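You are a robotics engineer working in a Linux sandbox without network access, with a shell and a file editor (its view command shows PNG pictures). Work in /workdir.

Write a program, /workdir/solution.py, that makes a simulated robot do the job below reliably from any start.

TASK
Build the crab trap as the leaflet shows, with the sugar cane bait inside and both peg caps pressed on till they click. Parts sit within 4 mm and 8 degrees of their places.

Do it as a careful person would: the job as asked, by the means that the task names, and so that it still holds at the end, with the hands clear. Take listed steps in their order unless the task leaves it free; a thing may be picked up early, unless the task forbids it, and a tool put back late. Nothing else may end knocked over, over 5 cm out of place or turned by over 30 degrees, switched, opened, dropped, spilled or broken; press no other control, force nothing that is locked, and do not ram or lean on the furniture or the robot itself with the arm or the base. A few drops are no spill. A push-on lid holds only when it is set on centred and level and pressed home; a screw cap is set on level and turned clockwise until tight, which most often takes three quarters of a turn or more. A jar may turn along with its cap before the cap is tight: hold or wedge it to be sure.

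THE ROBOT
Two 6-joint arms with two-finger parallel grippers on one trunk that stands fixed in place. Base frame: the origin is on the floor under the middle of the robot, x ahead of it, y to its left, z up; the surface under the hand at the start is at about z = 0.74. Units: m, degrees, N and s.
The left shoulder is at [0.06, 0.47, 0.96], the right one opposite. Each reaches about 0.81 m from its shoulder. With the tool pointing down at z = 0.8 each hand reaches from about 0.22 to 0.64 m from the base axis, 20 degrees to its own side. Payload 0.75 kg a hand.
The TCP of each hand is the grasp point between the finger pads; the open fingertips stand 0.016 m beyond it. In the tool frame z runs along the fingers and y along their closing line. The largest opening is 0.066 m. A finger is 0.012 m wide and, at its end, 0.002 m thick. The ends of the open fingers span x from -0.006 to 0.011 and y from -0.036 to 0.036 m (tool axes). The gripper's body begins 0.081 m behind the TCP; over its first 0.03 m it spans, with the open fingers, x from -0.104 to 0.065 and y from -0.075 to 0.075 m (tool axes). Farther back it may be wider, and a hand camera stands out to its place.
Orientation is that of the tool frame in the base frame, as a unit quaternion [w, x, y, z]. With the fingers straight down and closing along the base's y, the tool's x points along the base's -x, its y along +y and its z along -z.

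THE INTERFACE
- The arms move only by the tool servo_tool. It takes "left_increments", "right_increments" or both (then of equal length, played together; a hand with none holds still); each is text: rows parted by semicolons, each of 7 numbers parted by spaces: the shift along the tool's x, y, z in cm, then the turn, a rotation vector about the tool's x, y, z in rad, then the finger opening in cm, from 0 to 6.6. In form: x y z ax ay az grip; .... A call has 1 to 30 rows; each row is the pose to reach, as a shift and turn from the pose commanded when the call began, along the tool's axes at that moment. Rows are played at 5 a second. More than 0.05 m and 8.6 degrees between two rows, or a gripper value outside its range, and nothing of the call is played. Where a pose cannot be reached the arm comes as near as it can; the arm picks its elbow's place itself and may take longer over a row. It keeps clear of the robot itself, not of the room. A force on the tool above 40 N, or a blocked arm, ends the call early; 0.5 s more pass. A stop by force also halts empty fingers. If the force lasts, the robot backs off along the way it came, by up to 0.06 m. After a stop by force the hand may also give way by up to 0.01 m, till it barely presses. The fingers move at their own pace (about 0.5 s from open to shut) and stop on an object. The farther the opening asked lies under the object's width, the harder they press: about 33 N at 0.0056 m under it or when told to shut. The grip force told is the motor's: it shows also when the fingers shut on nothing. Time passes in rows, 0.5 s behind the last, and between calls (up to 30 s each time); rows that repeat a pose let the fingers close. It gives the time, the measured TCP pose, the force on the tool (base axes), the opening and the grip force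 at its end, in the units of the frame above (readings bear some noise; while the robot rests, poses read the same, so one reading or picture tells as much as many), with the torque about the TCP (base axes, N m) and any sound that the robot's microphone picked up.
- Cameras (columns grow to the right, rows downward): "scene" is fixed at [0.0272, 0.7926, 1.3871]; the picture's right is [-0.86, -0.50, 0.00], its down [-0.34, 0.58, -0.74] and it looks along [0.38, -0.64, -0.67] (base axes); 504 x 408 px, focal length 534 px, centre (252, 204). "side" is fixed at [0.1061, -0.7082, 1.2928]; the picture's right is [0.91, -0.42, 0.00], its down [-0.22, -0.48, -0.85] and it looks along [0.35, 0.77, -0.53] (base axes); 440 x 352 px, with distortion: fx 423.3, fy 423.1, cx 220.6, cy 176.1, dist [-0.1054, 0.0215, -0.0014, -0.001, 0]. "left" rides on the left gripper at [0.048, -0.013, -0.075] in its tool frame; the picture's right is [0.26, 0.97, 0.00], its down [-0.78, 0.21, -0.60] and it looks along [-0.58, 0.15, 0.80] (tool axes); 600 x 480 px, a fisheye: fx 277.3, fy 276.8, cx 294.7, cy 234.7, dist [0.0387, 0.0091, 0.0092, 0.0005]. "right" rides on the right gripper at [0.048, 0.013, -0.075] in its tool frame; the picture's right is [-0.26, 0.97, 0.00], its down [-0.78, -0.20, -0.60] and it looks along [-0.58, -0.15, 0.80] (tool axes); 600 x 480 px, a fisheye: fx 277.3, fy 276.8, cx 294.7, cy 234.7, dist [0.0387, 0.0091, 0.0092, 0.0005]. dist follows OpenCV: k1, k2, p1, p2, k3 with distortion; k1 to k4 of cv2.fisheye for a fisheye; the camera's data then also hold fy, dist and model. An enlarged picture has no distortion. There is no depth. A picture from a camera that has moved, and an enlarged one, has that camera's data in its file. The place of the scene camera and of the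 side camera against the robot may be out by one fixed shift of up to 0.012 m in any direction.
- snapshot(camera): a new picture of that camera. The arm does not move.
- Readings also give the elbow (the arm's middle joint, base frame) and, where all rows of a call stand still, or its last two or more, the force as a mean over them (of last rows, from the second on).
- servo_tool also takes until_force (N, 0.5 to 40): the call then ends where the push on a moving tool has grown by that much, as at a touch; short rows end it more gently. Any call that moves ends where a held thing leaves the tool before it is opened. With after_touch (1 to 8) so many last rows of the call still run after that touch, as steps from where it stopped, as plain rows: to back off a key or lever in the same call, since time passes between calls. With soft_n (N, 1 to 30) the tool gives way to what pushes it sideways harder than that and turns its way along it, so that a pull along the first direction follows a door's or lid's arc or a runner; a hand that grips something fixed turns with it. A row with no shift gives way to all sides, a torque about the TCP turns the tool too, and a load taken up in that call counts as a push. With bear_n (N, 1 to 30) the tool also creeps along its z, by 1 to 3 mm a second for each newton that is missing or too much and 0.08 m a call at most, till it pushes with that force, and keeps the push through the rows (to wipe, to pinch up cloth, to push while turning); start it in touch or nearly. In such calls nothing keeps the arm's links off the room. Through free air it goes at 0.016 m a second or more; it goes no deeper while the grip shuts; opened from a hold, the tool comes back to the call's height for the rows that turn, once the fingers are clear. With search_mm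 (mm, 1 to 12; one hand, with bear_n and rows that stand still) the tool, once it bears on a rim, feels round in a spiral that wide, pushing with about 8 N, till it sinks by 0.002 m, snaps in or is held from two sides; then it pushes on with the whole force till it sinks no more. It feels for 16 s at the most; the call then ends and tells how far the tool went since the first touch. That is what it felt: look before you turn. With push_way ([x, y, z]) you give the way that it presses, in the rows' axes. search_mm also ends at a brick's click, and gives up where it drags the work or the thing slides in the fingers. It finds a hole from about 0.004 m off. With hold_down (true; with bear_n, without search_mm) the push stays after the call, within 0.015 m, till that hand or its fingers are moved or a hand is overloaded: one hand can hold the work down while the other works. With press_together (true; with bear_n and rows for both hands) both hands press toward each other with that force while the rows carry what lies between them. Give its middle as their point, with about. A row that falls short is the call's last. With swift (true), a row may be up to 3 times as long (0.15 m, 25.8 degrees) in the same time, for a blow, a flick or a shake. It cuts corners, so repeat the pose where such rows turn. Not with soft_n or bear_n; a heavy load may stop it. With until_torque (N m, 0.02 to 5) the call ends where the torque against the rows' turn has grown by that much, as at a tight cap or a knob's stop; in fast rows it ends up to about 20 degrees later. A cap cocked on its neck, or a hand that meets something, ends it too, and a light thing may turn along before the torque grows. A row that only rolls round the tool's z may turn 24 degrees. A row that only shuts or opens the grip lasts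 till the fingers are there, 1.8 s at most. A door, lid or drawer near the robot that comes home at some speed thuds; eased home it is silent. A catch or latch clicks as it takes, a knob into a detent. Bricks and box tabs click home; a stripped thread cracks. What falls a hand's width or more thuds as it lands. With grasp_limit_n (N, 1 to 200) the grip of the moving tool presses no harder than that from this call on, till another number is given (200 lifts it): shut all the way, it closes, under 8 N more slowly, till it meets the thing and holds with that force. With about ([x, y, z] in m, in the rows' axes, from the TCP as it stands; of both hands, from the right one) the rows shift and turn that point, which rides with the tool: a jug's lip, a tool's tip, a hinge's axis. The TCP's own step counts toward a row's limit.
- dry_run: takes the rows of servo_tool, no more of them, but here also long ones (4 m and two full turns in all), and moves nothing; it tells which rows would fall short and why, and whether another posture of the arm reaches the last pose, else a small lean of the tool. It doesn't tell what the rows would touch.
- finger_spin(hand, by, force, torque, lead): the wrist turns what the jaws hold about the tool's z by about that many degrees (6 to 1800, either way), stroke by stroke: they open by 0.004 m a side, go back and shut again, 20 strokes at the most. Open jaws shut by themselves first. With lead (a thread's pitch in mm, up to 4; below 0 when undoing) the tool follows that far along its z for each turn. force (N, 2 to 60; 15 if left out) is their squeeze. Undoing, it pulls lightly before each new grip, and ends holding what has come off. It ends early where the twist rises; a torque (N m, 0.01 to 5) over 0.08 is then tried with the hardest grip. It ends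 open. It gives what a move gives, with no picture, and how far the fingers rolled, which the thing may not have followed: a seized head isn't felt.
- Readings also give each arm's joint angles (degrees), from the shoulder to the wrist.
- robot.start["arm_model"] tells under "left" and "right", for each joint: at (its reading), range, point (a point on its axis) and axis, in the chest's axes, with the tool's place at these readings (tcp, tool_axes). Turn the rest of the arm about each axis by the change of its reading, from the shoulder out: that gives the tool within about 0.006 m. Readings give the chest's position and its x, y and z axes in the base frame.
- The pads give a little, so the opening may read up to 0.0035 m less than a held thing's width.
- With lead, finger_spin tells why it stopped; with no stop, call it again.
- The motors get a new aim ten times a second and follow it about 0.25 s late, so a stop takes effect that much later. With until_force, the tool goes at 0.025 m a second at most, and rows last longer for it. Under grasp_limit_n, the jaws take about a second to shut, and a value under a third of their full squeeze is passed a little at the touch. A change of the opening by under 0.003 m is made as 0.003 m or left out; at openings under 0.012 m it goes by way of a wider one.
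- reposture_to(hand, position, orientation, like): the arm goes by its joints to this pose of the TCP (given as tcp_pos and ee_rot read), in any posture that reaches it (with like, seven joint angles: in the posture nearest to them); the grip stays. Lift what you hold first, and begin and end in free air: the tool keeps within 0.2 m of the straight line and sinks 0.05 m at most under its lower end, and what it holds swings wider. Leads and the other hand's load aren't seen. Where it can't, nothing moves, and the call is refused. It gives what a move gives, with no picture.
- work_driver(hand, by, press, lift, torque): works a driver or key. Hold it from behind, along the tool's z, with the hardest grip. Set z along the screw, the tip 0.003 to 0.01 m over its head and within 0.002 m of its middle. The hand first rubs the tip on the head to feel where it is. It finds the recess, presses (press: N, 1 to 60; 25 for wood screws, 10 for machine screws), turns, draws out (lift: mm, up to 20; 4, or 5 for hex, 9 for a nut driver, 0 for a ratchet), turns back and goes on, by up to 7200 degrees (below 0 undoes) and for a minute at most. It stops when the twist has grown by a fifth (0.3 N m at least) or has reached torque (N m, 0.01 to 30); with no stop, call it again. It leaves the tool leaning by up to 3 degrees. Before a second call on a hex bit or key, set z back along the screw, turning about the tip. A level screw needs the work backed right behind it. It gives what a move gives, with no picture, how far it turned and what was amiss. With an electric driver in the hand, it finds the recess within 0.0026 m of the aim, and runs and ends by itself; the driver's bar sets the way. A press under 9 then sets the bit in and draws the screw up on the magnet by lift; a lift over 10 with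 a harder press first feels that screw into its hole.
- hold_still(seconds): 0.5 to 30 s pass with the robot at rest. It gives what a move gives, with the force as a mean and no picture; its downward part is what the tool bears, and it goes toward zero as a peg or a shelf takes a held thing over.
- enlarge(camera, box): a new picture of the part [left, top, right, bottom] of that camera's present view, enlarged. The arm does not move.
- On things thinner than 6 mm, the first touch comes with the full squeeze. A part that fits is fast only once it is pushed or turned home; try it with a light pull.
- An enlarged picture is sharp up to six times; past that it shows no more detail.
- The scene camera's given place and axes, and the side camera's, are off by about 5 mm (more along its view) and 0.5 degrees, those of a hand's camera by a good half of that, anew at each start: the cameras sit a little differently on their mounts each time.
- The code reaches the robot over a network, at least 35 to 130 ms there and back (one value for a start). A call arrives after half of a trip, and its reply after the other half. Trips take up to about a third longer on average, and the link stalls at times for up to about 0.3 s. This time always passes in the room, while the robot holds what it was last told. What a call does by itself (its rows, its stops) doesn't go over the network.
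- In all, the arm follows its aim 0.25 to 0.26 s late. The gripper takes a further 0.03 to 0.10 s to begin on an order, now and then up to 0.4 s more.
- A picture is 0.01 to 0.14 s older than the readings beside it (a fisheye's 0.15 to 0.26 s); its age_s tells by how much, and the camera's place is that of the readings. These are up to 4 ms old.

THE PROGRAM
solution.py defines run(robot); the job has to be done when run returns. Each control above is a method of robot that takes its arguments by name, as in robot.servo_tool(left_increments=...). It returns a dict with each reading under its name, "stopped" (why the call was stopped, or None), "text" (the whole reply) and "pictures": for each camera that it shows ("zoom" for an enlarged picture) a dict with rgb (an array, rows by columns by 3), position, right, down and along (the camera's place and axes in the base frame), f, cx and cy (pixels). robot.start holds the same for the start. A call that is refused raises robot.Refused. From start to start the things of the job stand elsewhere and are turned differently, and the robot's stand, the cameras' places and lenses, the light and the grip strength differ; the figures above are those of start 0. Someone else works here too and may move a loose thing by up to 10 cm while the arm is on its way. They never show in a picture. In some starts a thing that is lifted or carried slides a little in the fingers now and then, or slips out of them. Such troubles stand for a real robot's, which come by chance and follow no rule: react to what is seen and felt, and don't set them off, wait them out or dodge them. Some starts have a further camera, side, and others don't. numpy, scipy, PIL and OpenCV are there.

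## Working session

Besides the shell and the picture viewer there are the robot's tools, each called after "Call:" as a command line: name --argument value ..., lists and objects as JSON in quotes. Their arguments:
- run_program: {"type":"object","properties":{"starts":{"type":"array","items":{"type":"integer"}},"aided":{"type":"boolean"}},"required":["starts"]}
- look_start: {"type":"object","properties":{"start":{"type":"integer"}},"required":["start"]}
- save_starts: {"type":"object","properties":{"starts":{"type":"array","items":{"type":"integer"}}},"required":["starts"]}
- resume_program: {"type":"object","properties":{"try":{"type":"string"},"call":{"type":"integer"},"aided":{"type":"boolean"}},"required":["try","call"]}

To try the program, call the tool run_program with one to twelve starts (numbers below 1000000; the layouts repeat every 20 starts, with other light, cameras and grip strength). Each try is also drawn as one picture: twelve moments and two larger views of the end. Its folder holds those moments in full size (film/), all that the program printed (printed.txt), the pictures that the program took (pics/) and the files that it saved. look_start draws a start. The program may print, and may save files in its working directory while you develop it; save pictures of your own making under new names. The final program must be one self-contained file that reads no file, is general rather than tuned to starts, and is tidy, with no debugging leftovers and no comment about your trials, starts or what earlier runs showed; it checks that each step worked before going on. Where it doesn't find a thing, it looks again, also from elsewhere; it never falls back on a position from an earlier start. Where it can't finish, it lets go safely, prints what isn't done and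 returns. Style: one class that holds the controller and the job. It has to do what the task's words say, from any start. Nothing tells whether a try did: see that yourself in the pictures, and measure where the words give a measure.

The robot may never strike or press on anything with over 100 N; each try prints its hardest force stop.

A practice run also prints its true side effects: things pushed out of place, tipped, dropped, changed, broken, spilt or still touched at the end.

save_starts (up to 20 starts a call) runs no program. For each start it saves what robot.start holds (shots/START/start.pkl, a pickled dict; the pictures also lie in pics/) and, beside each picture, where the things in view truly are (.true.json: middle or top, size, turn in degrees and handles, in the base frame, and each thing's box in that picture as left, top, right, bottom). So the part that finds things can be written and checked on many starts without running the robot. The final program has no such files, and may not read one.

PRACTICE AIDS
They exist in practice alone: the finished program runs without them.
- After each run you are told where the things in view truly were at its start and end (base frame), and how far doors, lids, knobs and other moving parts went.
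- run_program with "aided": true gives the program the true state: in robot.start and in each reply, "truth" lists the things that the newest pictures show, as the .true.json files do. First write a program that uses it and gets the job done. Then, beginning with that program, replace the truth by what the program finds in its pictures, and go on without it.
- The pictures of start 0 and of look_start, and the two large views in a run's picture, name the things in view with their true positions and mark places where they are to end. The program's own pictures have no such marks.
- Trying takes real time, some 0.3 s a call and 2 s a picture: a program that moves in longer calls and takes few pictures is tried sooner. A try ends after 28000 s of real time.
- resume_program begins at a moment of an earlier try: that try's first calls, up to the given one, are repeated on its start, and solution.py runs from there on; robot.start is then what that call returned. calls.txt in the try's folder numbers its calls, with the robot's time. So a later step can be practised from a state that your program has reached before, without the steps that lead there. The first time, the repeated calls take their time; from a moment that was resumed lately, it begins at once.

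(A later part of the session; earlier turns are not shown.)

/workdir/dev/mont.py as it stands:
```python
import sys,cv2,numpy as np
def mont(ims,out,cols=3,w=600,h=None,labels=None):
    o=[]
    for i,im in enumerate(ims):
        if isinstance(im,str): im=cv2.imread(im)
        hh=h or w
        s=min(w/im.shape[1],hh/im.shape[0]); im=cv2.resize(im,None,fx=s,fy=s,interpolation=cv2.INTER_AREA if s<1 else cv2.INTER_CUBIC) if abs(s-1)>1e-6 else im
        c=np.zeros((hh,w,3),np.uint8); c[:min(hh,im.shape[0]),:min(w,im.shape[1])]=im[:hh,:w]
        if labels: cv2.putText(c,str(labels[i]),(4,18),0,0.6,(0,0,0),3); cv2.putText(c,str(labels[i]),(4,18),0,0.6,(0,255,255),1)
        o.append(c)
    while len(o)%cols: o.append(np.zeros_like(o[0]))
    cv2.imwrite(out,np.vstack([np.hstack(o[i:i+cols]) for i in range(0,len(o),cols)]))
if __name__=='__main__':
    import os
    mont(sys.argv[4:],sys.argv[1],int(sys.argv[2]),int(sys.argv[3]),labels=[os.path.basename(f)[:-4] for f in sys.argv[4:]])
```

Call:
run_program --starts '[0,1,3,4,13]' --aided true

```text
start 0: the program ran to its end; ended at 2 s after 18 calls; force stops 0; side effects: none; picture: runs/005_start0/film.png
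truly, at the start (base frame, m): trap frame middle [0.402, -0.008, 0.806], turned 19.0 degrees; sugar cane bait middle [0.347, 0.141, 0.76], turned -105.0 degrees; side board middle [0.388, -0.235, 0.785], turned -90.0 degrees; side board middle [0.45, -0.235, 0.785], turned -90.0 degrees; wire grille middle [0.512, -0.177, 0.785], turned 0.0 degrees; trap roof middle [0.49, 0.323, 0.753], turned -90.0 degrees; drop door middle [0.512, -0.293, 0.818], turned 0.0 degrees; lever rest middle [0.258, 0.49, 0.771], turned 63.0 degrees; trap lever middle [0.386, 0.319, 0.764], turned -90.0 degrees; trigger stick middle [0.33, 0.277, 0.807], turned -90.0 degrees; peg cap middle [0.489, 0.124, 0.75], turned 21.0 degrees; peg cap middle [0.307, 0.467, 0.75], turned -88.0 degrees; crab trap leaflet middle [0.669, 0.257, 0.873], turned -90.0 degrees
truly, at the end (base frame, m): trap frame middle [0.402, -0.008, 0.806], turned 19.0 degrees; sugar cane bait middle [0.347, 0.141, 0.76], turned -105.0 degrees; side board middle [0.388, -0.235, 0.785], turned -90.0 degrees; side board middle [0.45, -0.235, 0.785], turned -90.0 degrees; wire grille middle [0.512, -0.177, 0.785], turned 0.0 degrees; trap roof middle [0.49, 0.323, 0.753], turned -90.0 degrees; drop door middle [0.512, -0.293, 0.818], turned 0.0 degrees; lever rest middle [0.258, 0.49, 0.771], turned 63.0 degrees; trap lever middle [0.386, 0.319, 0.764], turned -90.0 degrees; trigger stick middle [0.33, 0.277, 0.807], turned -90.0 degrees; peg cap middle [0.489, 0.124, 0.75], turned 21.0 degrees; peg cap middle [0.307, 0.467, 0.75], turned -88.0 degrees; crab trap leaflet middle [0.669, 0.257, 0.873], turned -90.0 degrees
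<class 'list'> {'name': 'trap frame', 'centre': [0.402, -0.008, 0.806], 'size': [0.25, 0.12, 0.132], 'yaw': 19.0, 'tilt': 0, 'foot_top_z': [0.74, 0.872]}
real 13.197394609451294 18 1798384246.9933727

start 1: the program ran to its end; ended at 2 s after 18 calls; force stops 0; side effects: none; picture: runs/005_start1/film.png
truly, at the start (base frame, m): trap frame middle [0.362, 0.044, 0.806], turned 122.0 degrees; sugar cane bait middle [0.284, 0.323, 0.752], turned 96.0 degrees; side board middle [0.388, -0.235, 0.785], turned -90.0 degrees; side board middle [0.45, -0.235, 0.785], turned -90.0 degrees; wire grille middle [0.512, -0.177, 0.785], turned 0.0 degrees; trap roof middle [0.49, 0.323, 0.753], turned -90.0 degrees; drop door middle [0.512, -0.293, 0.818], turned 0.0 degrees; lever rest middle [0.353, 0.368, 0.779], turned -178.0 degrees; trap lever middle [0.393, 0.318, 0.764], turned -92.0 degrees; trigger stick middle [0.33, 0.277, 0.807], turned -90.0 degrees; peg cap middle [0.39, 0.483, 0.75], turned 46.0 degrees; peg cap middle [0.271, 0.211, 0.75], turned 172.0 degrees; crab trap leaflet middle [0.669, 0.257, 0.873], turned -90.0 degrees
truly, at the end (base frame, m): trap frame middle [0.362, 0.044, 0.806], turned 122.0 degrees; sugar cane bait middle [0.284, 0.323, 0.752], turned 96.0 degrees; side board middle [0.388, -0.235, 0.785], turned -90.0 degrees; side board middle [0.45, -0.235, 0.785], turned -90.0 degrees; wire grille middle [0.512, -0.177, 0.785], turned 0.0 degrees; trap roof middle [0.49, 0.323, 0.753], turned -90.0 degrees; drop door middle [0.512, -0.293, 0.818], turned 0.0 degrees; lever rest middle [0.353, 0.368, 0.779], turned -178.0 degrees; trap lever middle [0.393, 0.318, 0.764], turned -92.0 degrees; trigger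 stick middle [0.33, 0.277, 0.807], turned -90.0 degrees; peg cap middle [0.39, 0.483, 0.75], turned 46.0 degrees; peg cap middle [0.271, 0.211, 0.75], turned 172.0 degrees; crab trap leaflet middle [0.669, 0.257, 0.873], turned -90.0 degrees
<class 'list'> {'name': 'trap frame', 'centre': [0.362, 0.044, 0.806], 'size': [0.25, 0.12, 0.132], 'yaw': 122.0, 'tilt': 0, 'foot_top_z': [0.74, 0.872]}
real 14.373262405395508 18 1798384207.5778446

start 3: the program ran to its end; ended at 1 s after 18 calls; force stops 0; side effects: none; picture: runs/005_start3/film.png
truly, at the start (base frame, m): trap frame middle [0.377, 0.099, 0.806], turned -81.0 degrees; sugar cane bait middle [0.275, 0.531, 0.76], turned 87.0 degrees; side board middle [0.338, -0.185, 0.785], turned -90.0 degrees; side board middle [0.4, -0.185, 0.785], turned -90.0 degrees; wire grille middle [0.462, -0.127, 0.785], turned 0.0 degrees; trap roof middle [0.44, 0.373, 0.753], turned -90.0 degrees; drop door middle [0.462, -0.243, 0.818], turned 0.0 degrees; lever rest middle [0.309, 0.278, 0.779], turned 69.0 degrees; trap lever middle [0.22, 0.514, 0.746], turned 86.0 degrees; trigger stick middle [0.28, 0.327, 0.807], turned -90.0 degrees; peg cap middle [0.422, 0.54, 0.75], turned -176.0 degrees; peg cap middle [0.233, 0.173, 0.75], turned 64.0 degrees; hummingbird feeder leaflet middle [0.621, -0.117, 0.873], turned 90.0 degrees; mainsail middle [0.516, -0.577, 0.851], turned 90.0 degrees
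truly, at the end (base frame, m): trap frame middle [0.377, 0.099, 0.806], turned -81.0 degrees; sugar cane bait middle [0.275, 0.531, 0.76], turned 87.0 degrees; side board middle [0.338, -0.185, 0.785], turned -90.0 degrees; side board middle [0.4, -0.185, 0.785], turned -90.0 degrees; wire grille middle [0.462, -0.127, 0.785], turned 0.0 degrees; trap roof middle [0.44, 0.373, 0.753], turned -90.0 degrees; drop door middle [0.462, -0.243, 0.818], turned 0.0 degrees; lever rest middle [0.309, 0.278, 0.779], turned 69.0 degrees; trap lever middle [0.22, 0.514, 0.746], turned 86.0 degrees; trigger stick middle [0.28, 0.327, 0.807], turned -90.0 degrees; peg cap middle [0.422, 0.54, 0.75], turned -176.0 degrees; peg cap middle [0.233, 0.173, 0.75], turned 64.0 degrees; hummingbird feeder leaflet middle [0.621, -0.117, 0.873], turned 90.0 degrees; mainsail middle [0.516, -0.577, 0.851], turned 90.0 degrees
<class 'list'> {'name': 'trap frame', 'centre': [0.377, 0.099, 0.806], 'size': [0.25, 0.12, 0.132], 'yaw': -81.0, 'tilt': 0, 'foot_top_z': [0.74, 0.872]}
real 15.288535118103027 18 1798384203.1682155

start 4: the program ran to its end; ended at 1 s after 18 calls; force stops 0; side effects: none; picture: runs/005_start4/film.png
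truly, at the start (base frame, m): trap frame middle [0.432, 0.103, 0.806], turned -83.0 degrees; sugar cane bait middle [0.318, 0.135, 0.76], turned 58.0 degrees; side board middle [0.338, -0.185, 0.785], turned -90.0 degrees; side board middle [0.4, -0.185, 0.785], turned -90.0 degrees; wire grille middle [0.462, -0.127, 0.785], turned 0.0 degrees; trap roof middle [0.44, 0.373, 0.753], turned -90.0 degrees; drop door middle [0.462, -0.243, 0.818], turned 0.0 degrees; lever rest middle [0.211, 0.404, 0.771], turned -47.0 degrees; trap lever middle [0.336, 0.369, 0.764], turned -90.0 degrees; trigger stick middle [0.28, 0.327, 0.807], turned -90.0 degrees; peg cap middle [0.243, 0.282, 0.75], turned 7.0 degrees; peg cap middle [0.228, 0.188, 0.75], turned 57.0 degrees; hummingbird feeder leaflet middle [0.621, -0.117, 0.873], turned 90.0 degrees; crab trap leaflet middle [0.619, 0.307, 0.873], turned -90.0 degrees
truly, at the end (base frame, m): trap frame middle [0.432, 0.103, 0.806], turned -83.0 degrees; sugar cane bait middle [0.318, 0.135, 0.76], turned 58.0 degrees; side board middle [0.338, -0.185, 0.785], turned -90.0 degrees; side board middle [0.4, -0.185, 0.785], turned -90.0 degrees; wire grille middle [0.462, -0.127, 0.785], turned 0.0 degrees; trap roof middle [0.44, 0.373, 0.753], turned -90.0 degrees; drop door middle [0.462, -0.243, 0.818], turned 0.0 degrees; lever rest middle [0.211, 0.404, 0.771], turned -47.0 degrees; trap lever middle [0.336, 0.369, 0.764], turned -90.0 degrees; trigger stick middle [0.28, 0.327, 0.807], turned -90.0 degrees; peg cap middle [0.243, 0.282, 0.75], turned 7.0 degrees; peg cap middle [0.228, 0.188, 0.75], turned 57.0 degrees; hummingbird feeder leaflet middle [0.621, -0.117, 0.873], turned 90.0 degrees; crab trap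 leaflet middle [0.619, 0.307, 0.873], turned -90.0 degrees
<class 'list'> {'name': 'trap frame', 'centre': [0.432, 0.103, 0.806], 'size': [0.25, 0.12, 0.132], 'yaw': -83.0, 'tilt': 0, 'foot_top_z': [0.74, 0.872]}
real 15.321622133255005 18 1798384209.9750526

start 13: the program ran to its end; ended at 1 s after 18 calls; force stops 0; side effects: none; picture: runs/005_start13/film.png
truly, at the start (base frame, m): trap frame middle [0.382, 0.04, 0.806], turned 58.0 degrees; sugar cane bait middle [0.214, 0.408, 0.76], turned 57.0 degrees; side board middle [0.338, -0.235, 0.785], turned -90.0 degrees; side board middle [0.4, -0.235, 0.785], turned -90.0 degrees; wire grille middle [0.462, -0.177, 0.785], turned 0.0 degrees; trap roof middle [0.44, 0.323, 0.753], turned -90.0 degrees; drop door middle [0.462, -0.293, 0.818], turned 0.0 degrees; lever rest middle [0.207, 0.24, 0.771], turned 146.0 degrees; trap lever middle [0.336, 0.319, 0.764], turned -90.0 degrees; trigger stick middle [0.28, 0.277, 0.807], turned -90.0 degrees; peg cap middle [0.229, 0.126, 0.75], turned 161.0 degrees; peg cap middle [0.224, 0.172, 0.75], turned 98.0 degrees; hummingbird feeder leaflet middle [0.621, -0.167, 0.873], turned 90.0 degrees; crab trap leaflet middle [0.619, 0.257, 0.873], turned -90.0 degrees
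truly, at the end (base frame, m): trap frame middle [0.382, 0.04, 0.806], turned 58.0 degrees; sugar cane bait middle [0.214, 0.408, 0.76], turned 57.0 degrees; side board middle [0.338, -0.235, 0.785], turned -90.0 degrees; side board middle [0.4, -0.235, 0.785], turned -90.0 degrees; wire grille middle [0.462, -0.177, 0.785], turned 0.0 degrees; trap roof middle [0.44, 0.323, 0.753], turned -90.0 degrees; drop door middle [0.462, -0.293, 0.818], turned 0.0 degrees; lever rest middle [0.207, 0.24, 0.771], turned 146.0 degrees; trap lever middle [0.336, 0.319, 0.764], turned -90.0 degrees; trigger stick middle [0.28, 0.277, 0.807], turned -90.0 degrees; peg cap middle [0.229, 0.126, 0.75], turned 161.0 degrees; peg cap middle [0.224, 0.172, 0.75], turned 98.0 degrees; hummingbird feeder leaflet middle [0.621, -0.167, 0.873], turned 90.0 degrees; crab trap leaflet middle [0.619, 0.257, 0.873], turned -90.0 degrees
<class 'list'> {'name': 'trap frame', 'centre': [0.382, 0.04, 0.806], 'size': [0.25, 0.12, 0.132], 'yaw': 58.0, 'tilt': 0, 'foot_top_z': [0.74, 0.872]}
real 14.648207426071167 18 1798384207.600863
```

```bash
cd /workdir; ls runs runs/*start13
```

```text
runs:
002_start0
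003_start0
004_start0
005_start0
005_start1
005_start13
005_start3
005_start4

runs/005_start13:
calls.txt
film
film.png
index.json
pics
printed.txt
solution.py
```

```bash
cd /workdir; python3 - <<'E'
import json,sys
sys.path.insert(0,'dev')
from mont import mont
from collections import defaultdict
D=defaultdict(list)
for s in (0,1,3,4,13):
    for n,cam,t in json.load(open(f'runs/005_start{s}/index.json')):
        D[t['name']].append((f'runs/005_start{s}/pics/{n:03d}_zoom.png',f'{s}:{n}'))
mont([a for a,b in D['lever rest']],'pics/m.png',5,400,330,[b for a,b in D['lever rest']])
F=[x for i,x in enumerate(D['trap frame']) if i%3][:20]
F=[F[i] for i in (0,1,4,5,8,9,12,13,16,17,6,7)]
mont([a for a,b in F],'pics/m2.png',4,504,408,[b for a,b in F])
E
```

```text
(no output)
```

View /workdir/pics/m.png

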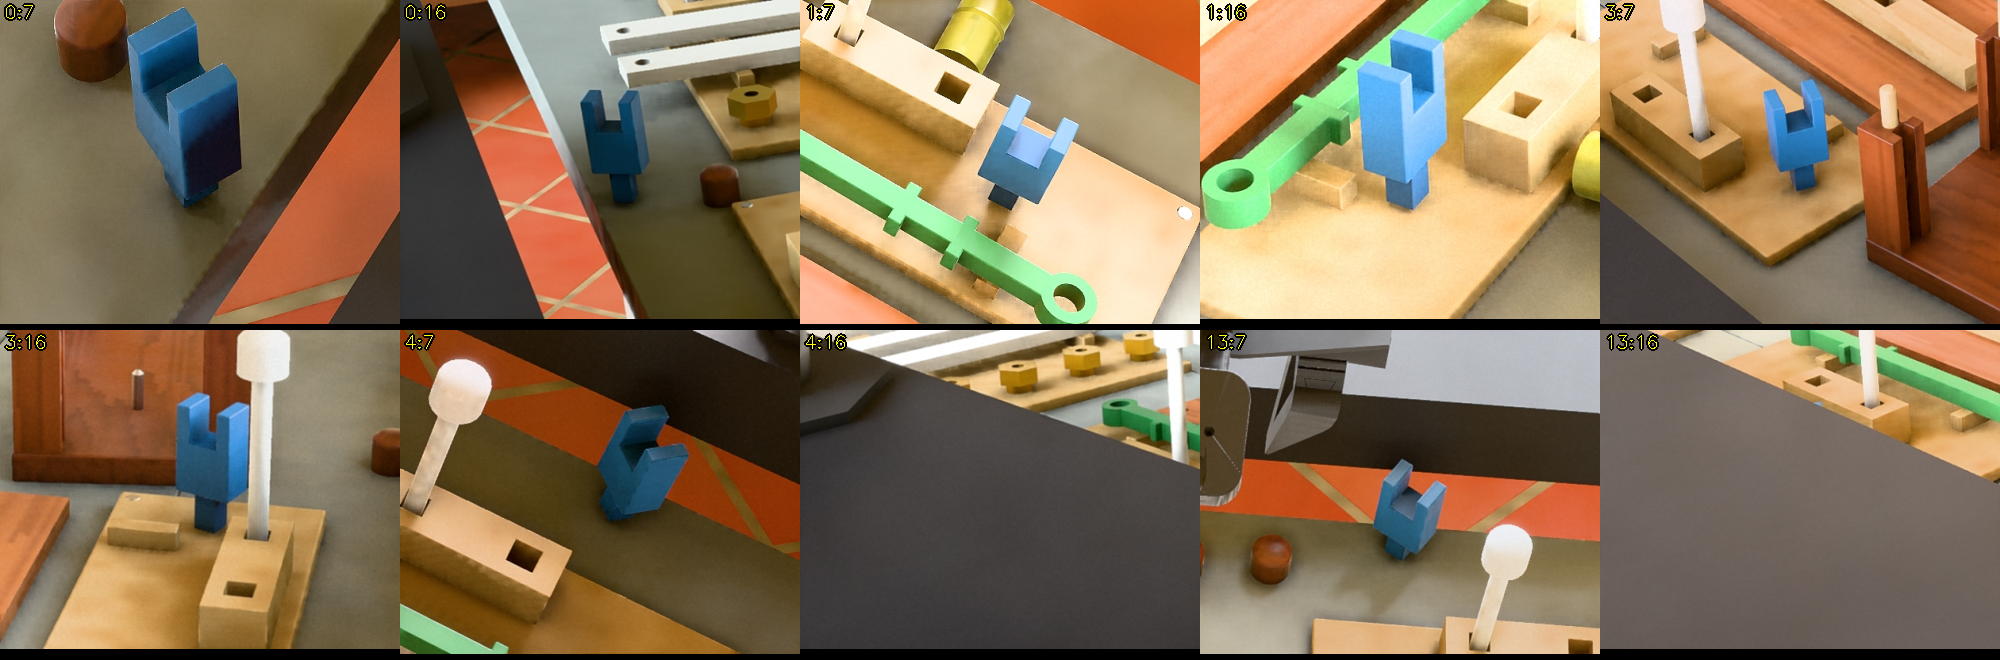

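View /workdir/pics/m2.png

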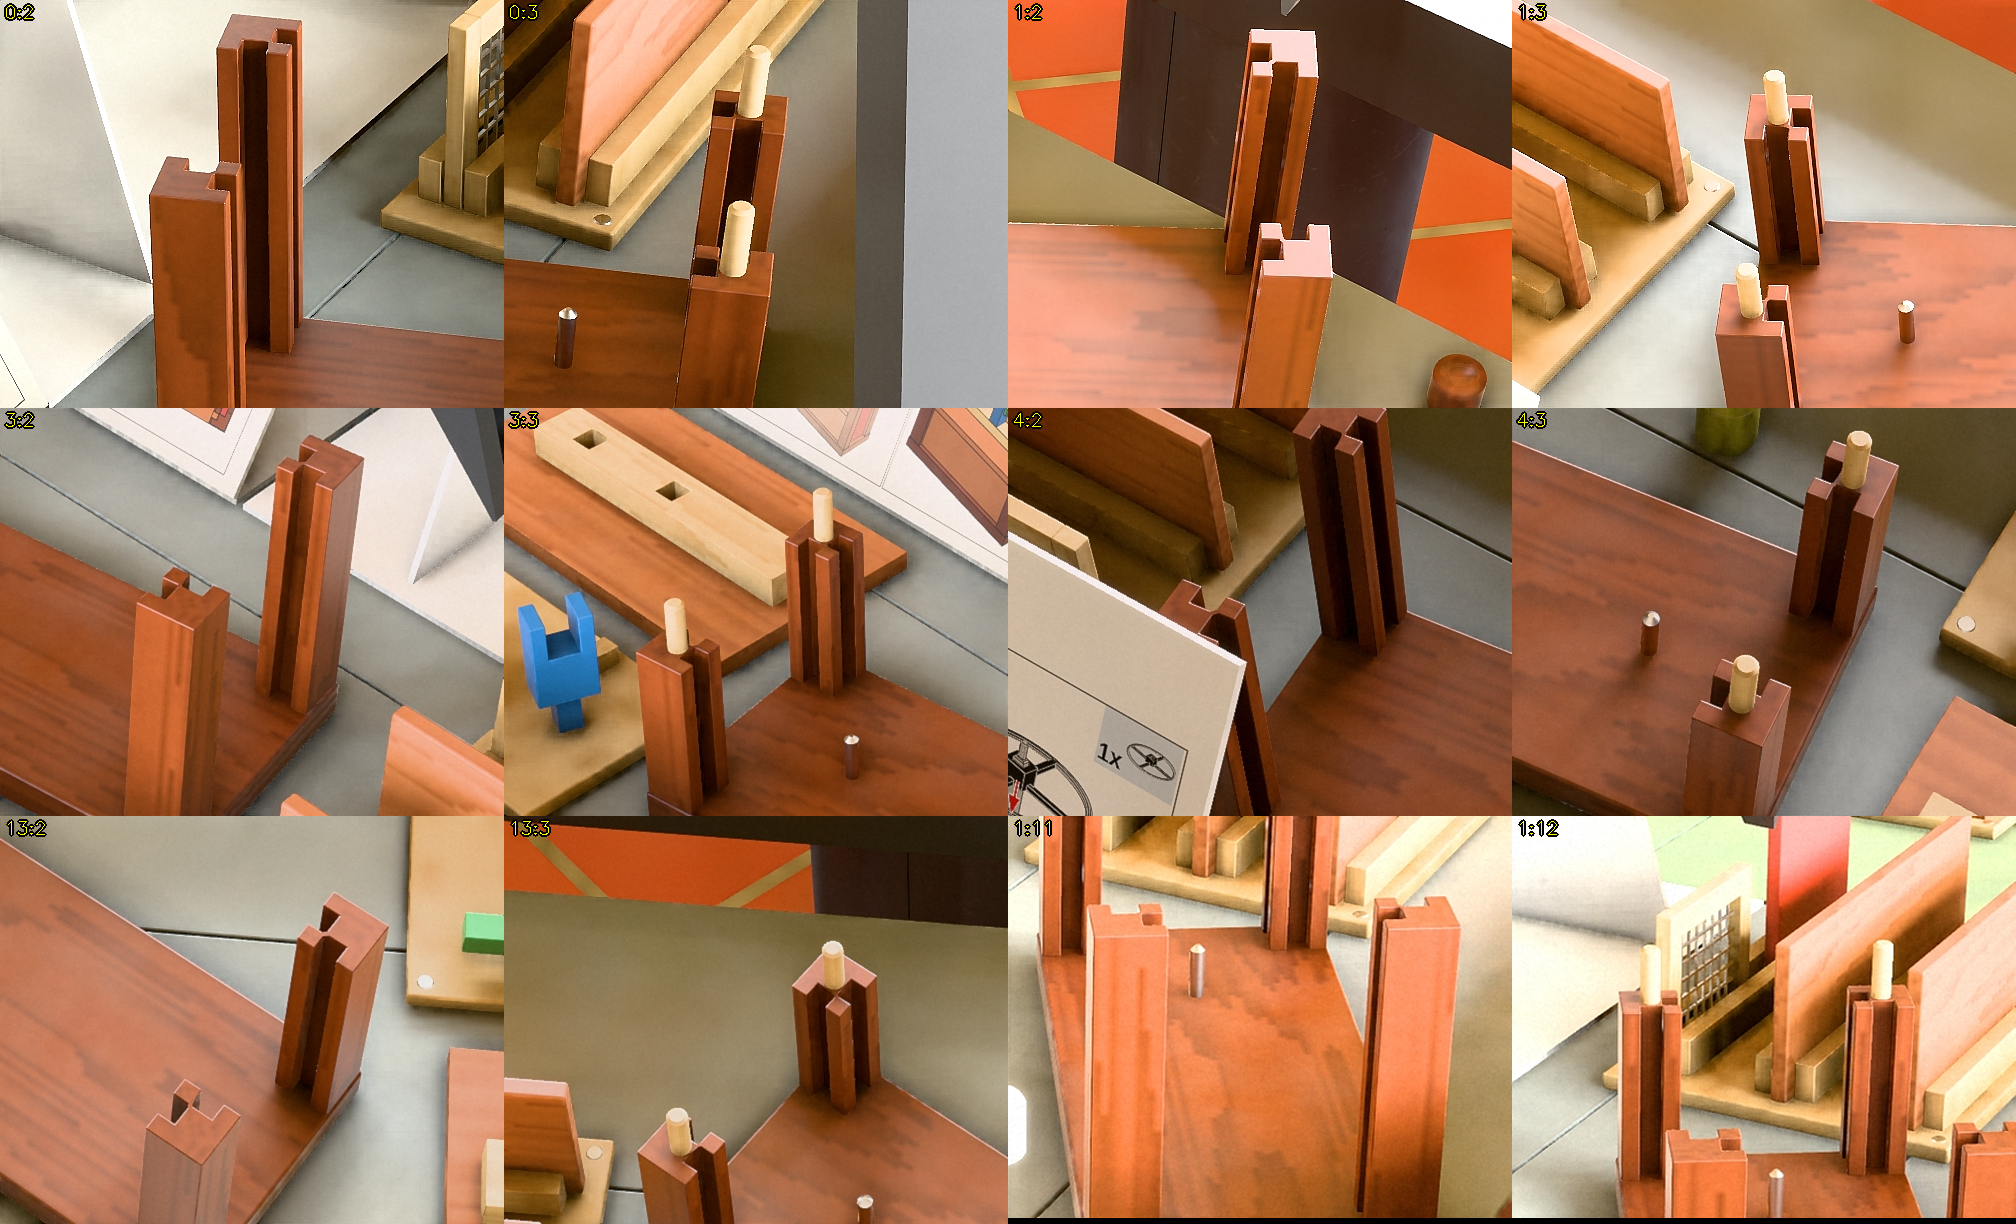

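```bash
cd /workdir; cat > dev/geo.py <<'E'
"""Dev-time geometry and fitting used to measure the parts."""
import numpy as np, cv2, json
from scipy.spatial.transform import Rotation as Rot
def rv2R(v): return Rot.from_rotvec(v).as_matrix()
def mkT(R=None,p=None):
    T=np.eye(4)
    if R is not None: T[:3,:3]=R
    if p is not None: T[:3,3]=p
    return T
def Rz(d): return rv2R([0,0,np.radians(d)])
def app(T,X): return X@T[:3,:3].T+T[:3,3]
def inv(T): return mkT(T[:3,:3].T,-T[:3,:3].T@T[:3,3])
class Cam:
    def __init__(s,d,bgr=None):
        s.d=d; R=np.array([d['right'],d['down'],d['along']]).T; u,_,vt=np.linalg.svd(R); s.T=mkT(u@vt,d['position'])
        s.f=np.array([d['f'],d.get('fy',d['f'])]); s.c=np.array([d['cx'],d['cy']])-0.5; s.model=d.get('model'); s.k=d.get('dist')
        s.bgr=bgr
        if bgr is not None:
            s.h,s.w=bgr.shape[:2]; s.im=cv2.GaussianBlur(bgr.astype(np.float32),(0,0),0.7)
    def px(s,C):
        if s.model=='fisheye':
            r=np.hypot(C[...,0],C[...,1])+1e-12; t=np.arctan2(r,C[...,2]); t2=t*t; k=s.k
            xy=C[...,:2]*(t*(1+t2*(k[0]+t2*(k[1]+t2*(k[2]+t2*k[3]))))/r)[...,None]
        else:
            xy=C[...,:2]/np.maximum(C[...,2:],1e-4)
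            if s.model=='radial':
                k=s.k; r2=(xy**2).sum(-1,keepdims=True); xy=xy*(1+k[0]*r2+k[1]*r2*r2)
        return xy*s.f+s.c
    def ray(s,uv):
        xy=(np.asarray(uv,float)-s.c)/s.f
        if s.model=='fisheye':
            d=np.linalg.norm(xy,axis=-1,keepdims=True)+1e-12; t=d.copy(); k=s.k
            for _ in range(20): t2=t*t; t=d/(1+t2*(k[0]+t2*(k[1]+t2*(k[2]+t2*k[3]))))
            return np.concatenate([xy/d*np.sin(t),np.cos(t)],-1)
        v=np.concatenate([xy,np.ones_like(xy[...,:1])],-1); return v/np.linalg.norm(v,axis=-1,keepdims=True)
def load(path):
    return Cam(json.load(open(path[:-4]+'.json')),cv2.imread(path))
# shape: boxes [x0,x1,y0,y1,z0,z1], cyls [cx,cy,r,z0,z1], rings [cx,cy,r,z] (mm)
def mirror(bs,ax):
    o=[]
    for b in bs:
        c=list(b); c[2*ax],c[2*ax+1]=-b[2*ax+1],-b[2*ax]; o+= [list(b),c]
    return o
def inside(B,Cy,P):
    m=np.zeros(len(P),bool)
    if len(B): m|=((P[:,None]>B[None,:,0::2])&(P[:,None]<B[None,:,1::2])).all(2).any(1)
    for c in Cy: m|=(np.hypot(P[:,0]-c[0],P[:,1]-c[1])<c[2])&(P[:,2]>c[3])&(P[:,2]<c[4])
    return m
def blocked(B,Cy,P,eye):
    D=eye-P; L=np.linalg.norm(D,axis=1,keepdims=True); D=D/L; D[np.abs(D)<1e-9]=1e-9
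    m=np.zeros(len(P),bool); e=0.15
    if len(B):
        a=(B[None,:,0::2]+e-P[:,None])/D[:,None]; b=(B[None,:,1::2]-e-P[:,None])/D[:,None]
        t0=np.minimum(a,b).max(2); t1=np.maximum(a,b).min(2); m|=((t1>np.maximum(t0,0))&(t0<L)).any(1)
    for c in Cy:
        o=P[:,:2]-c[:2]; A=(D[:,:2]**2).sum(1); Bq=(o*D[:,:2]).sum(1); q=Bq**2-A*((o**2).sum(1)-(c[2]-e)**2); sq=np.sqrt(np.maximum(q,0))
        za=(c[3]+e-P[:,2])/D[:,2]; zb=(c[4]-e-P[:,2])/D[:,2]
        t0=np.maximum((-Bq-sq)/A,np.minimum(za,zb)); t1=np.minimum((-Bq+sq)/A,np.maximum(za,zb))
        m|=(q>0)&(t1>np.maximum(t0,0))
    return m
def topo(sh,step):
    B=np.array(sh['box'],float).reshape(-1,6); Cy=np.array(sh.get('cyl',[]),float).reshape(-1,5); out=[]
    for i,b in enumerate(B):
        for ax in range(3):
            u,v=(ax+1)%3,(ax+2)%3; L=b[2*ax+1]-b[2*ax]; n=max(1,int(round(L/step)))
            for su in (0,1):
                for sv in (0,1):
                    for k in range(n):
                        f=[0,0,0]; f[ax]=(k+.5)/n; f[u]=su; f[v]=sv; out.append([i,ax]+f)
    if not out: return np.zeros((0,5))
    t=np.array(out); P,D=boxpts(B,t); ax=t[:,1].astype(int); I=np.eye(3); U=I[(ax+1)%3]*.2; V=I[(ax+2)%3]*.2
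    q=np.array([inside(B,Cy,P+a*U+b*V+0.013*D) for a,b in((1,1),(1,-1),(-1,-1),(-1,1))]).T; n=q.sum(1)
    keep=(n==1)|(n==3)|((n==2)&(q[:,0]==q[:,2]))
    t=t[keep]; P=P[keep]; _,i=np.unique(np.c_[np.round(P/step*1.5),t[:,1]],axis=0,return_index=True)
    return t[i]
def boxpts(B,t):
    b=B[t[:,0].astype(int)]; return b[:,0::2]+(b[:,1::2]-b[:,0::2])*t[:,2:], np.eye(3)[t[:,1].astype(int)]
def pts(sh,t,eye,counts=None,step=2.):
    B=np.array(sh['box'],float).reshape(-1,6); Ps,Ds=[],[]
    if len(t): P,D=boxpts(B,t); Ps.append(P); Ds.append(D)
    for c in sh.get('cyl',[]):
        o=eye[:2]-c[:2]; d=np.hypot(*o); a0=np.arctan2(o[1],o[0]); da=np.arccos(min(1,c[2]/d))
        z=c[3]+(c[4]-c[3])*np.linspace(.08,.92,14)
        for a in(a0+da,a0-da):
            Ps.append(np.c_[np.full(14,c[0]+c[2]*np.cos(a)),np.full(14,c[1]+c[2]*np.sin(a)),z]); Ds.append(np.tile([0,0,1.],(14,1)))
    for c in sh.get('ring',[]):
        a=np.arange(28)*2*np.pi/28; Ps.append(np.c_[c[0]+c[2]*np.cos(a),c[1]+c[2]*np.sin(a),np.full(28,c[3])]); Ds.append(np.c_[-np.sin(a),np.cos(a),0*a])
    return np.vstack(Ps),np.vstack(Ds)
def profile(cam,uv,n,R):
    o=np.arange(-R-1,R+1.01,0.5); tg=np.c_[-n[:,1],n[:,0]]; acc=0
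    for k in(-2,-1,0,1,2):
        M=(uv[:,None]+o[None,:,None]*n[:,None]+k*tg[:,None]).astype(np.float32)
        acc=acc+cv2.remap(cam.im,M[...,0],M[...,1],cv2.INTER_LINEAR,borderMode=cv2.BORDER_REPLICATE)
    acc=acc/5; g=np.linalg.norm(acc[:,4:]-acc[:,:-4],axis=2)
    return o[2:-2],g
def match(cam,uv,n,sig):
    o,g=profile(cam,uv,n,int(np.ceil(sig*2.5))+1)
    pk=(g[:,1:-1]>=g[:,:-2])&(g[:,1:-1]>g[:,2:]); den=g[:,:-2]-2*g[:,1:-1]+g[:,2:]
    pos=o[1:-1]+0.25*(g[:,:-2]-g[:,2:])/np.minimum(den,-1e-6)*pk
    st=g[:,1:-1]**2/(g[:,1:-1]**2+15**2)*pk*np.exp(-.5*(pos/sig)**2)
    w=st.sum(1); return (st*pos).sum(1)/(w+1e-9), w/(w+0.15)
E
cat > dev/parts.py <<'E'
from geo import *
def frame(p):
    X,Y,W,g,gd=p['X'],p['Y'],p['W'],p['g']/2,p['gd']; x0,y0=X-W,Y-W; cx,cy=p['cx'],p['cy']
    def post(h): return [[x0+gd,X,y0+gd,Y,p['base'],h],[x0,x0+gd,cy+g,Y,p['base'],h],[cx+g,X,y0,y0+gd,p['base'],h],[x0,cx-g,y0,cy-g,p['base'],h]]
    b=[[-125,125,-60,60,0,p['base']]]+mirror(post(132),1)+mirror(mirror(post(p['short']),0)[1::2],1)
    cyl=[[-p['px'],s*p['py'],p['pr'],p['short'],p['ptop']-p['pch']] for s in(1,-1)]+[[p['sx'],0,p['sr'],p['base'],p['stop']]]
    ring=[[-p['px'],s*p['py'],p['pr'],p['short']] for s in(1,-1)]+[[-p['px'],s*p['py'],p['pr']-p['pch'],p['ptop']] for s in(1,-1)]+[[p['sx'],0,p['sr'],p['stop']]]
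    return dict(box=b,cyl=cyl,ring=ring)
def slab(x0,x1,y,z0,z1,holes):
    b=[]; a=x0
    for c,h in holes:
        b+=[[a,c-h,-y,y,z0,z1],[c-h,c+h,h,y,z0,z1],[c-h,c+h,-y,-h,z0,z1]]; a=c+h
    return b+[[a,x1,-y,y,z0,z1]]
def roof(p):
    b=[[-111.5,111.5,-60,60,0,p['t']]]+slab(p['b0'],p['b1'],p['bw'],p['t'],26,[(p['h1'],p['w1']),(p['h2'],p['w2'])])
    return dict(box=b,ring=[[p['px'],s*p['py'],p['pr'],p['t']] for s in(1,-1)])
def rest(p):
    return dict(box=[[-p['tx'],p['tx'],-p['ty'],p['ty'],0,p['th']],[-p['X'],p['X'],-p['Y'],p['Y'],p['th'],p['seat']]]+mirror([[-p['X'],p['X'],p['gap'],p['Y'],p['seat'],63]],1))
def lever(p):
    c=-104.5+p['R']
    b=[[c+p['R']-2,104.5,-p['w'],p['w'],0,p['h']]]+[[p[k]-p['lw'],p[k]+p['lw'],-p['ly'],p['ly'],0,p['h']] for k in('l1','l2')]
    return dict(box=b,cyl=[[c,0,p['R'],0,p['h']]],ring=[[c,0,p['R'],0],[c,0,p['R'],p['h']],[c,0,p['r'],p['h']]])
def stick(p):
    return dict(box=[],cyl=[[0,0,p['r'],22,p['neck']],[0,0,p['R'],p['neck'],119-p['ch']]],ring=[[0,0,p['R'],p['neck']],[0,0,p['R'],119-p['ch']]])
def door(p):
    return dict(box=[[-p['t'],p['t'],-p['w'],p['w'],0,p['n']]]+mirror([[-p['t'],p['t'],p['nw'],p['w'],p['n'],140]],1))
def grille(p):
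    return dict(box=[[-4,4,-41.5,41.5,0,p['lo']],[-4,4,-41.5,41.5,p['hi'],75]]+mirror([[-4,4,p['iw'],41.5,p['lo'],p['hi']]],1))
P0=dict(frame=dict(X=125,Y=60,W=24,g=9.6,gd=6.5,cx=113,cy=48,base=12,short=87,px=113,py=48,pr=4,ptop=109,pch=1,sx=-65,sr=2.5,stop=30),
 roof=dict(t=8,b0=-80,b1=85,bw=12,h1=-52,w1=6,h2=0,w2=6,px=-99.5,py=48,pr=5),
 rest=dict(tx=5,ty=5,th=17,X=9,Y=14,seat=47,gap=7),
 lever=dict(R=11.5,r=6,w=5.5,h=12,l1=-53,l2=-28,lw=2,ly=11),
 stick=dict(r=4,R=11,neck=99,ch=2),door=dict(t=4,w=41.5,n=125,nw=7),grille=dict(lo=10,hi=65,iw=30))
FN=dict(frame=frame,roof=roof,rest=rest,lever=lever,stick=stick,door=door,grille=grille)
NAME={'trap frame':'frame','trap roof':'roof','lever rest':'rest','trap lever':'lever','trigger stick':'stick','drop door':'door','wire grille':'grille'}
E
cat > dev/cad.py <<'E'
import sys; sys.path.insert(0,'/workdir/dev')
from parts import *
from mont import mont
def views(name):
    V=[]
    for s in (0,1,3,4,13):
        for n,c,t in json.load(open(f'/workdir/runs/005_start{s}/index.json')):
            if NAME[t['name']]==name:
                cam=load(f'/workdir/runs/005_start{s}/pics/{n:03d}_zoom.png')
                T=mkT(Rz(t['yaw']),np.r_[t['centre'][:2],t['foot_top_z'][0]]); M=inv(cam.T)@T; M[:3,3]*=1000
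                V.append(dict(cam=cam,M=M,lab=f'{s}:{n}'))
    return V
def vis(sh,t,v,M=None):
    M=v['M'] if M is None else M; cam=v['cam']; eye=inv(M)[:3,3]; P,D=pts(sh,t,eye)
    uv=cam.px(app(M,P)); d=cam.px(app(M,P+D*.5))-uv; L=np.linalg.norm(d,axis=1)+1e-9; n=np.c_[-d[:,1],d[:,0]]/L[:,None]
    ok=~blocked(np.array(sh['box'],float).reshape(-1,6),np.array(sh.get('cyl',[]),float).reshape(-1,5),P,eye)&(uv>3).all(1)&(uv[:,0]<cam.w-4)&(uv[:,1]<cam.h-4)
    if 'mask' in v:
        q=np.clip(uv,0,[cam.w-1,cam.h-1]).astype(int); ok&=v['mask'][q[:,1],q[:,0]]==0
    return ok,uv,n
def bump(M,x,c):
    R=rv2R(x[3:]); cc=app(M,c); return mkT(R,cc-R@cc+x[:3])@M
def shift_search(sh,t,v,R=70):
    cam=v['cam']; ok,uv,n=vis(sh,t,v); uv=uv[ok]; n=n[ok]
    if len(uv)<10: return 0
    gx=cv2.Sobel(cam.im,cv2.CV_32F,1,0)/4; gy=cv2.Sobel(cam.im,cv2.CV_32F,0,1)/4; mag=np.sqrt((gx**2+gy**2).sum(2)); S=0
    b=np.round(np.arctan2(n[:,1],n[:,0])/np.pi*8).astype(int)%8
    for k in range(8):
        g=np.linalg.norm(gx*np.cos(k*np.pi/8)+gy*np.sin(k*np.pi/8),axis=2); g=(g/(mag+1e-3))**8*g/(g+20); g=cv2.GaussianBlur(g.astype(np.float32),(0,0),1.5); g-=cv2.GaussianBlur(g,(0,0),10)
        Tm=np.zeros((cam.h,cam.w),np.float32); q=uv[b==k].round().astype(int); np.add.at(Tm,(q[:,1],q[:,0]),1)
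        S=S+cv2.matchTemplate(cv2.copyMakeBorder(g,R,R,R,R,cv2.BORDER_CONSTANT),Tm,cv2.TM_CCORR)
    _,m,_,l=cv2.minMaxLoc(S); d=np.array(l)-R; z=v['M'][2,3]
    v['M'][:2,3]+=d/cam.f*z; return m/len(uv)
def fit(name,V,p,free,sigs=(6,5,4,3,3,2,2,1.5,1.5,1,1),pri=(8,8,12,.015,.015,.015)):
    fn=FN[name]; pri=np.array(pri)
    for v in V: v.setdefault('x',np.zeros(6))
    for sig in sigs:
        sh=fn(p); t=topo(sh,2.); nf=len(free); H=np.eye(nf)/9; g=np.zeros(nf); st=[]
        for v in V:
            cam=v['cam']; ok,uv,n=vis(sh,t,v)
            if ok.sum()<10: st.append(None); v['q']=0; continue
            uv=uv[ok]; n=n[ok]; r,w=match(cam,uv,n,sig); v['q']=w.mean(); eye=inv(v['M'])[:3,3]; P=pts(sh,t,eye)[0][ok]; c=P.mean(0)
            J=[]
            for i in range(6):
                x=np.zeros(6); x[i]=e=(.05 if i<3 else 5e-4); J.append(((cam.px(app(bump(v['M'],x,c),P))-uv)*n).sum(1)/e)
            for k in free:
                q=dict(p); q[k]+=.05; J.append(((cam.px(app(v['M'],pts(fn(q),t,eye)[0][ok]))-uv)*n).sum(1)/.05)
            J=np.array(J).T; W=w/max(sig,1.5)**2*.3; A=J.T@(J*W[:,None]); b=J.T@(W*r); A[:6,:6]+=np.diag(1/pri**2); b[:6]-=v['x']/pri**2
            Ai=np.linalg.inv(A[:6,:6]); st.append((Ai,A[:6,6:],b[:6],c))
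            H+=A[6:,6:]-A[6:,:6]@Ai@A[:6,6:]; g+=b[6:]-A[6:,:6]@Ai@b[:6]
        d=np.linalg.solve(H,g) if nf else np.zeros(0)
        for k,x in zip(free,d): p[k]+=x*1.3
        for v,s in zip(V,st):
            if s: x=s[0]@(s[2]-s[1]@d)*1.3; v['M']=bump(v['M'],x,s[3]); v['x']+=x
    return p
def draw(name,v,p):
    sh=FN[name](p); ok,uv,n=vis(sh,topo(sh,2.),v); im=v['cam'].bgr.copy()
    for u in uv[ok]: cv2.circle(im,tuple((u*16).astype(int)),14,(255,255,0),-1,cv2.LINE_AA,4)
    return im
if __name__=='__main__':
    ims=[];labs=[]
    for name in sys.argv[1:]:
        p=dict(P0[name]); V=views(name); sh=FN[name](p); t=topo(sh,2.)
        for v in V: v['s']=shift_search(sh,t,v)
        fit(name,V,p,[])
        V.sort(key=lambda v:-v['q']); V=V[:max(4,len(V)*2//3)]
        fit(name,V,p,list(p)); fit(name,V,p,list(p),sigs=(2,1.5,1.5,1,1,1,1,1))
        print(name,{k:round(x,2) for k,x in p.items()},[round(v['q'],2) for v in V])
        ims+=[draw(name,v,p) for v in V[:2]]; labs+=[v['lab'] for v in V[:2]]
    mont(ims,'/workdir/pics/m.png',4,504,408,labs)
E
time python3 dev/cad.py frame roof rest lever stick door grille | sed 's/np.float64//g'
```

```text
frame {'X': (124.39), 'Y': (59.2), 'W': (23.77), 'g': (9.4), 'gd': (7.24), 'cx': (112.45), 'cy': (47.21), 'base': (15.24), 'short': (91.09), 'px': (112.5), 'py': (47.27), 'pr': (4.1), 'ptop': (114.38), 'pch': (1.13), 'sx': (-63.82), 'sr': (1.35), 'stop': (35.1)} [(0.84), (0.84), (0.8), (0.82), (0.82), (0.81), (0.81), (0.81), (0.8), (0.77), (0.8), (0.79), (0.82), (0.79), (0.81), (0.79), (0.82), (0.77), (0.75), (0.8)]
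roof {'t': (9.85), 'b0': (-76.44), 'b1': (88.68), 'bw': (13.92), 'h1': (-48.59), 'w1': (6.63), 'h2': (1.96), 'w2': (5.72), 'px': (-98.55), 'py': (47.11), 'pr': (4.7)} [(0.8), (0.8), (0.81), (0.79), (0.8), (0.79)]
rest {'tx': (5.52), 'ty': (5.52), 'th': (19.5), 'X': (8.85), 'Y': (14.01), 'seat': (44.69), 'gap': (7.14)} [(0.85), (0.83), (0.82), (0.83), (0.85), (0.82)]
lever {'R': (11.49), 'r': (6.34), 'w': (5.79), 'h': (11.64), 'l1': (-49.99), 'l2': (-28.1), 'lw': (2.56), 'ly': (5.84)} [(0.83), (0.82), (0.83), (0.83), (0.8), (0.79)]
stick {'r': (4.59), 'R': (11.18), 'neck': (99.78), 'ch': (3.72)} [(0.82), (0.77), (0.78), (0.73), (0.75), (0.76)]
door {'t': (3.38), 'w': (41.91), 'n': (125.69), 'nw': (7.36)} [(0.81), (0.81), (0.7), (0.7), (0.67), (0.68)]
grille {'lo': (13.26), 'hi': (62.66), 'iw': (30.72)} [(0.79), (0.76), (0.56), (0.58), (0.61), (0.59)]
real	0m36.556s
user	0m41.210s
sys	0m0.943s
```

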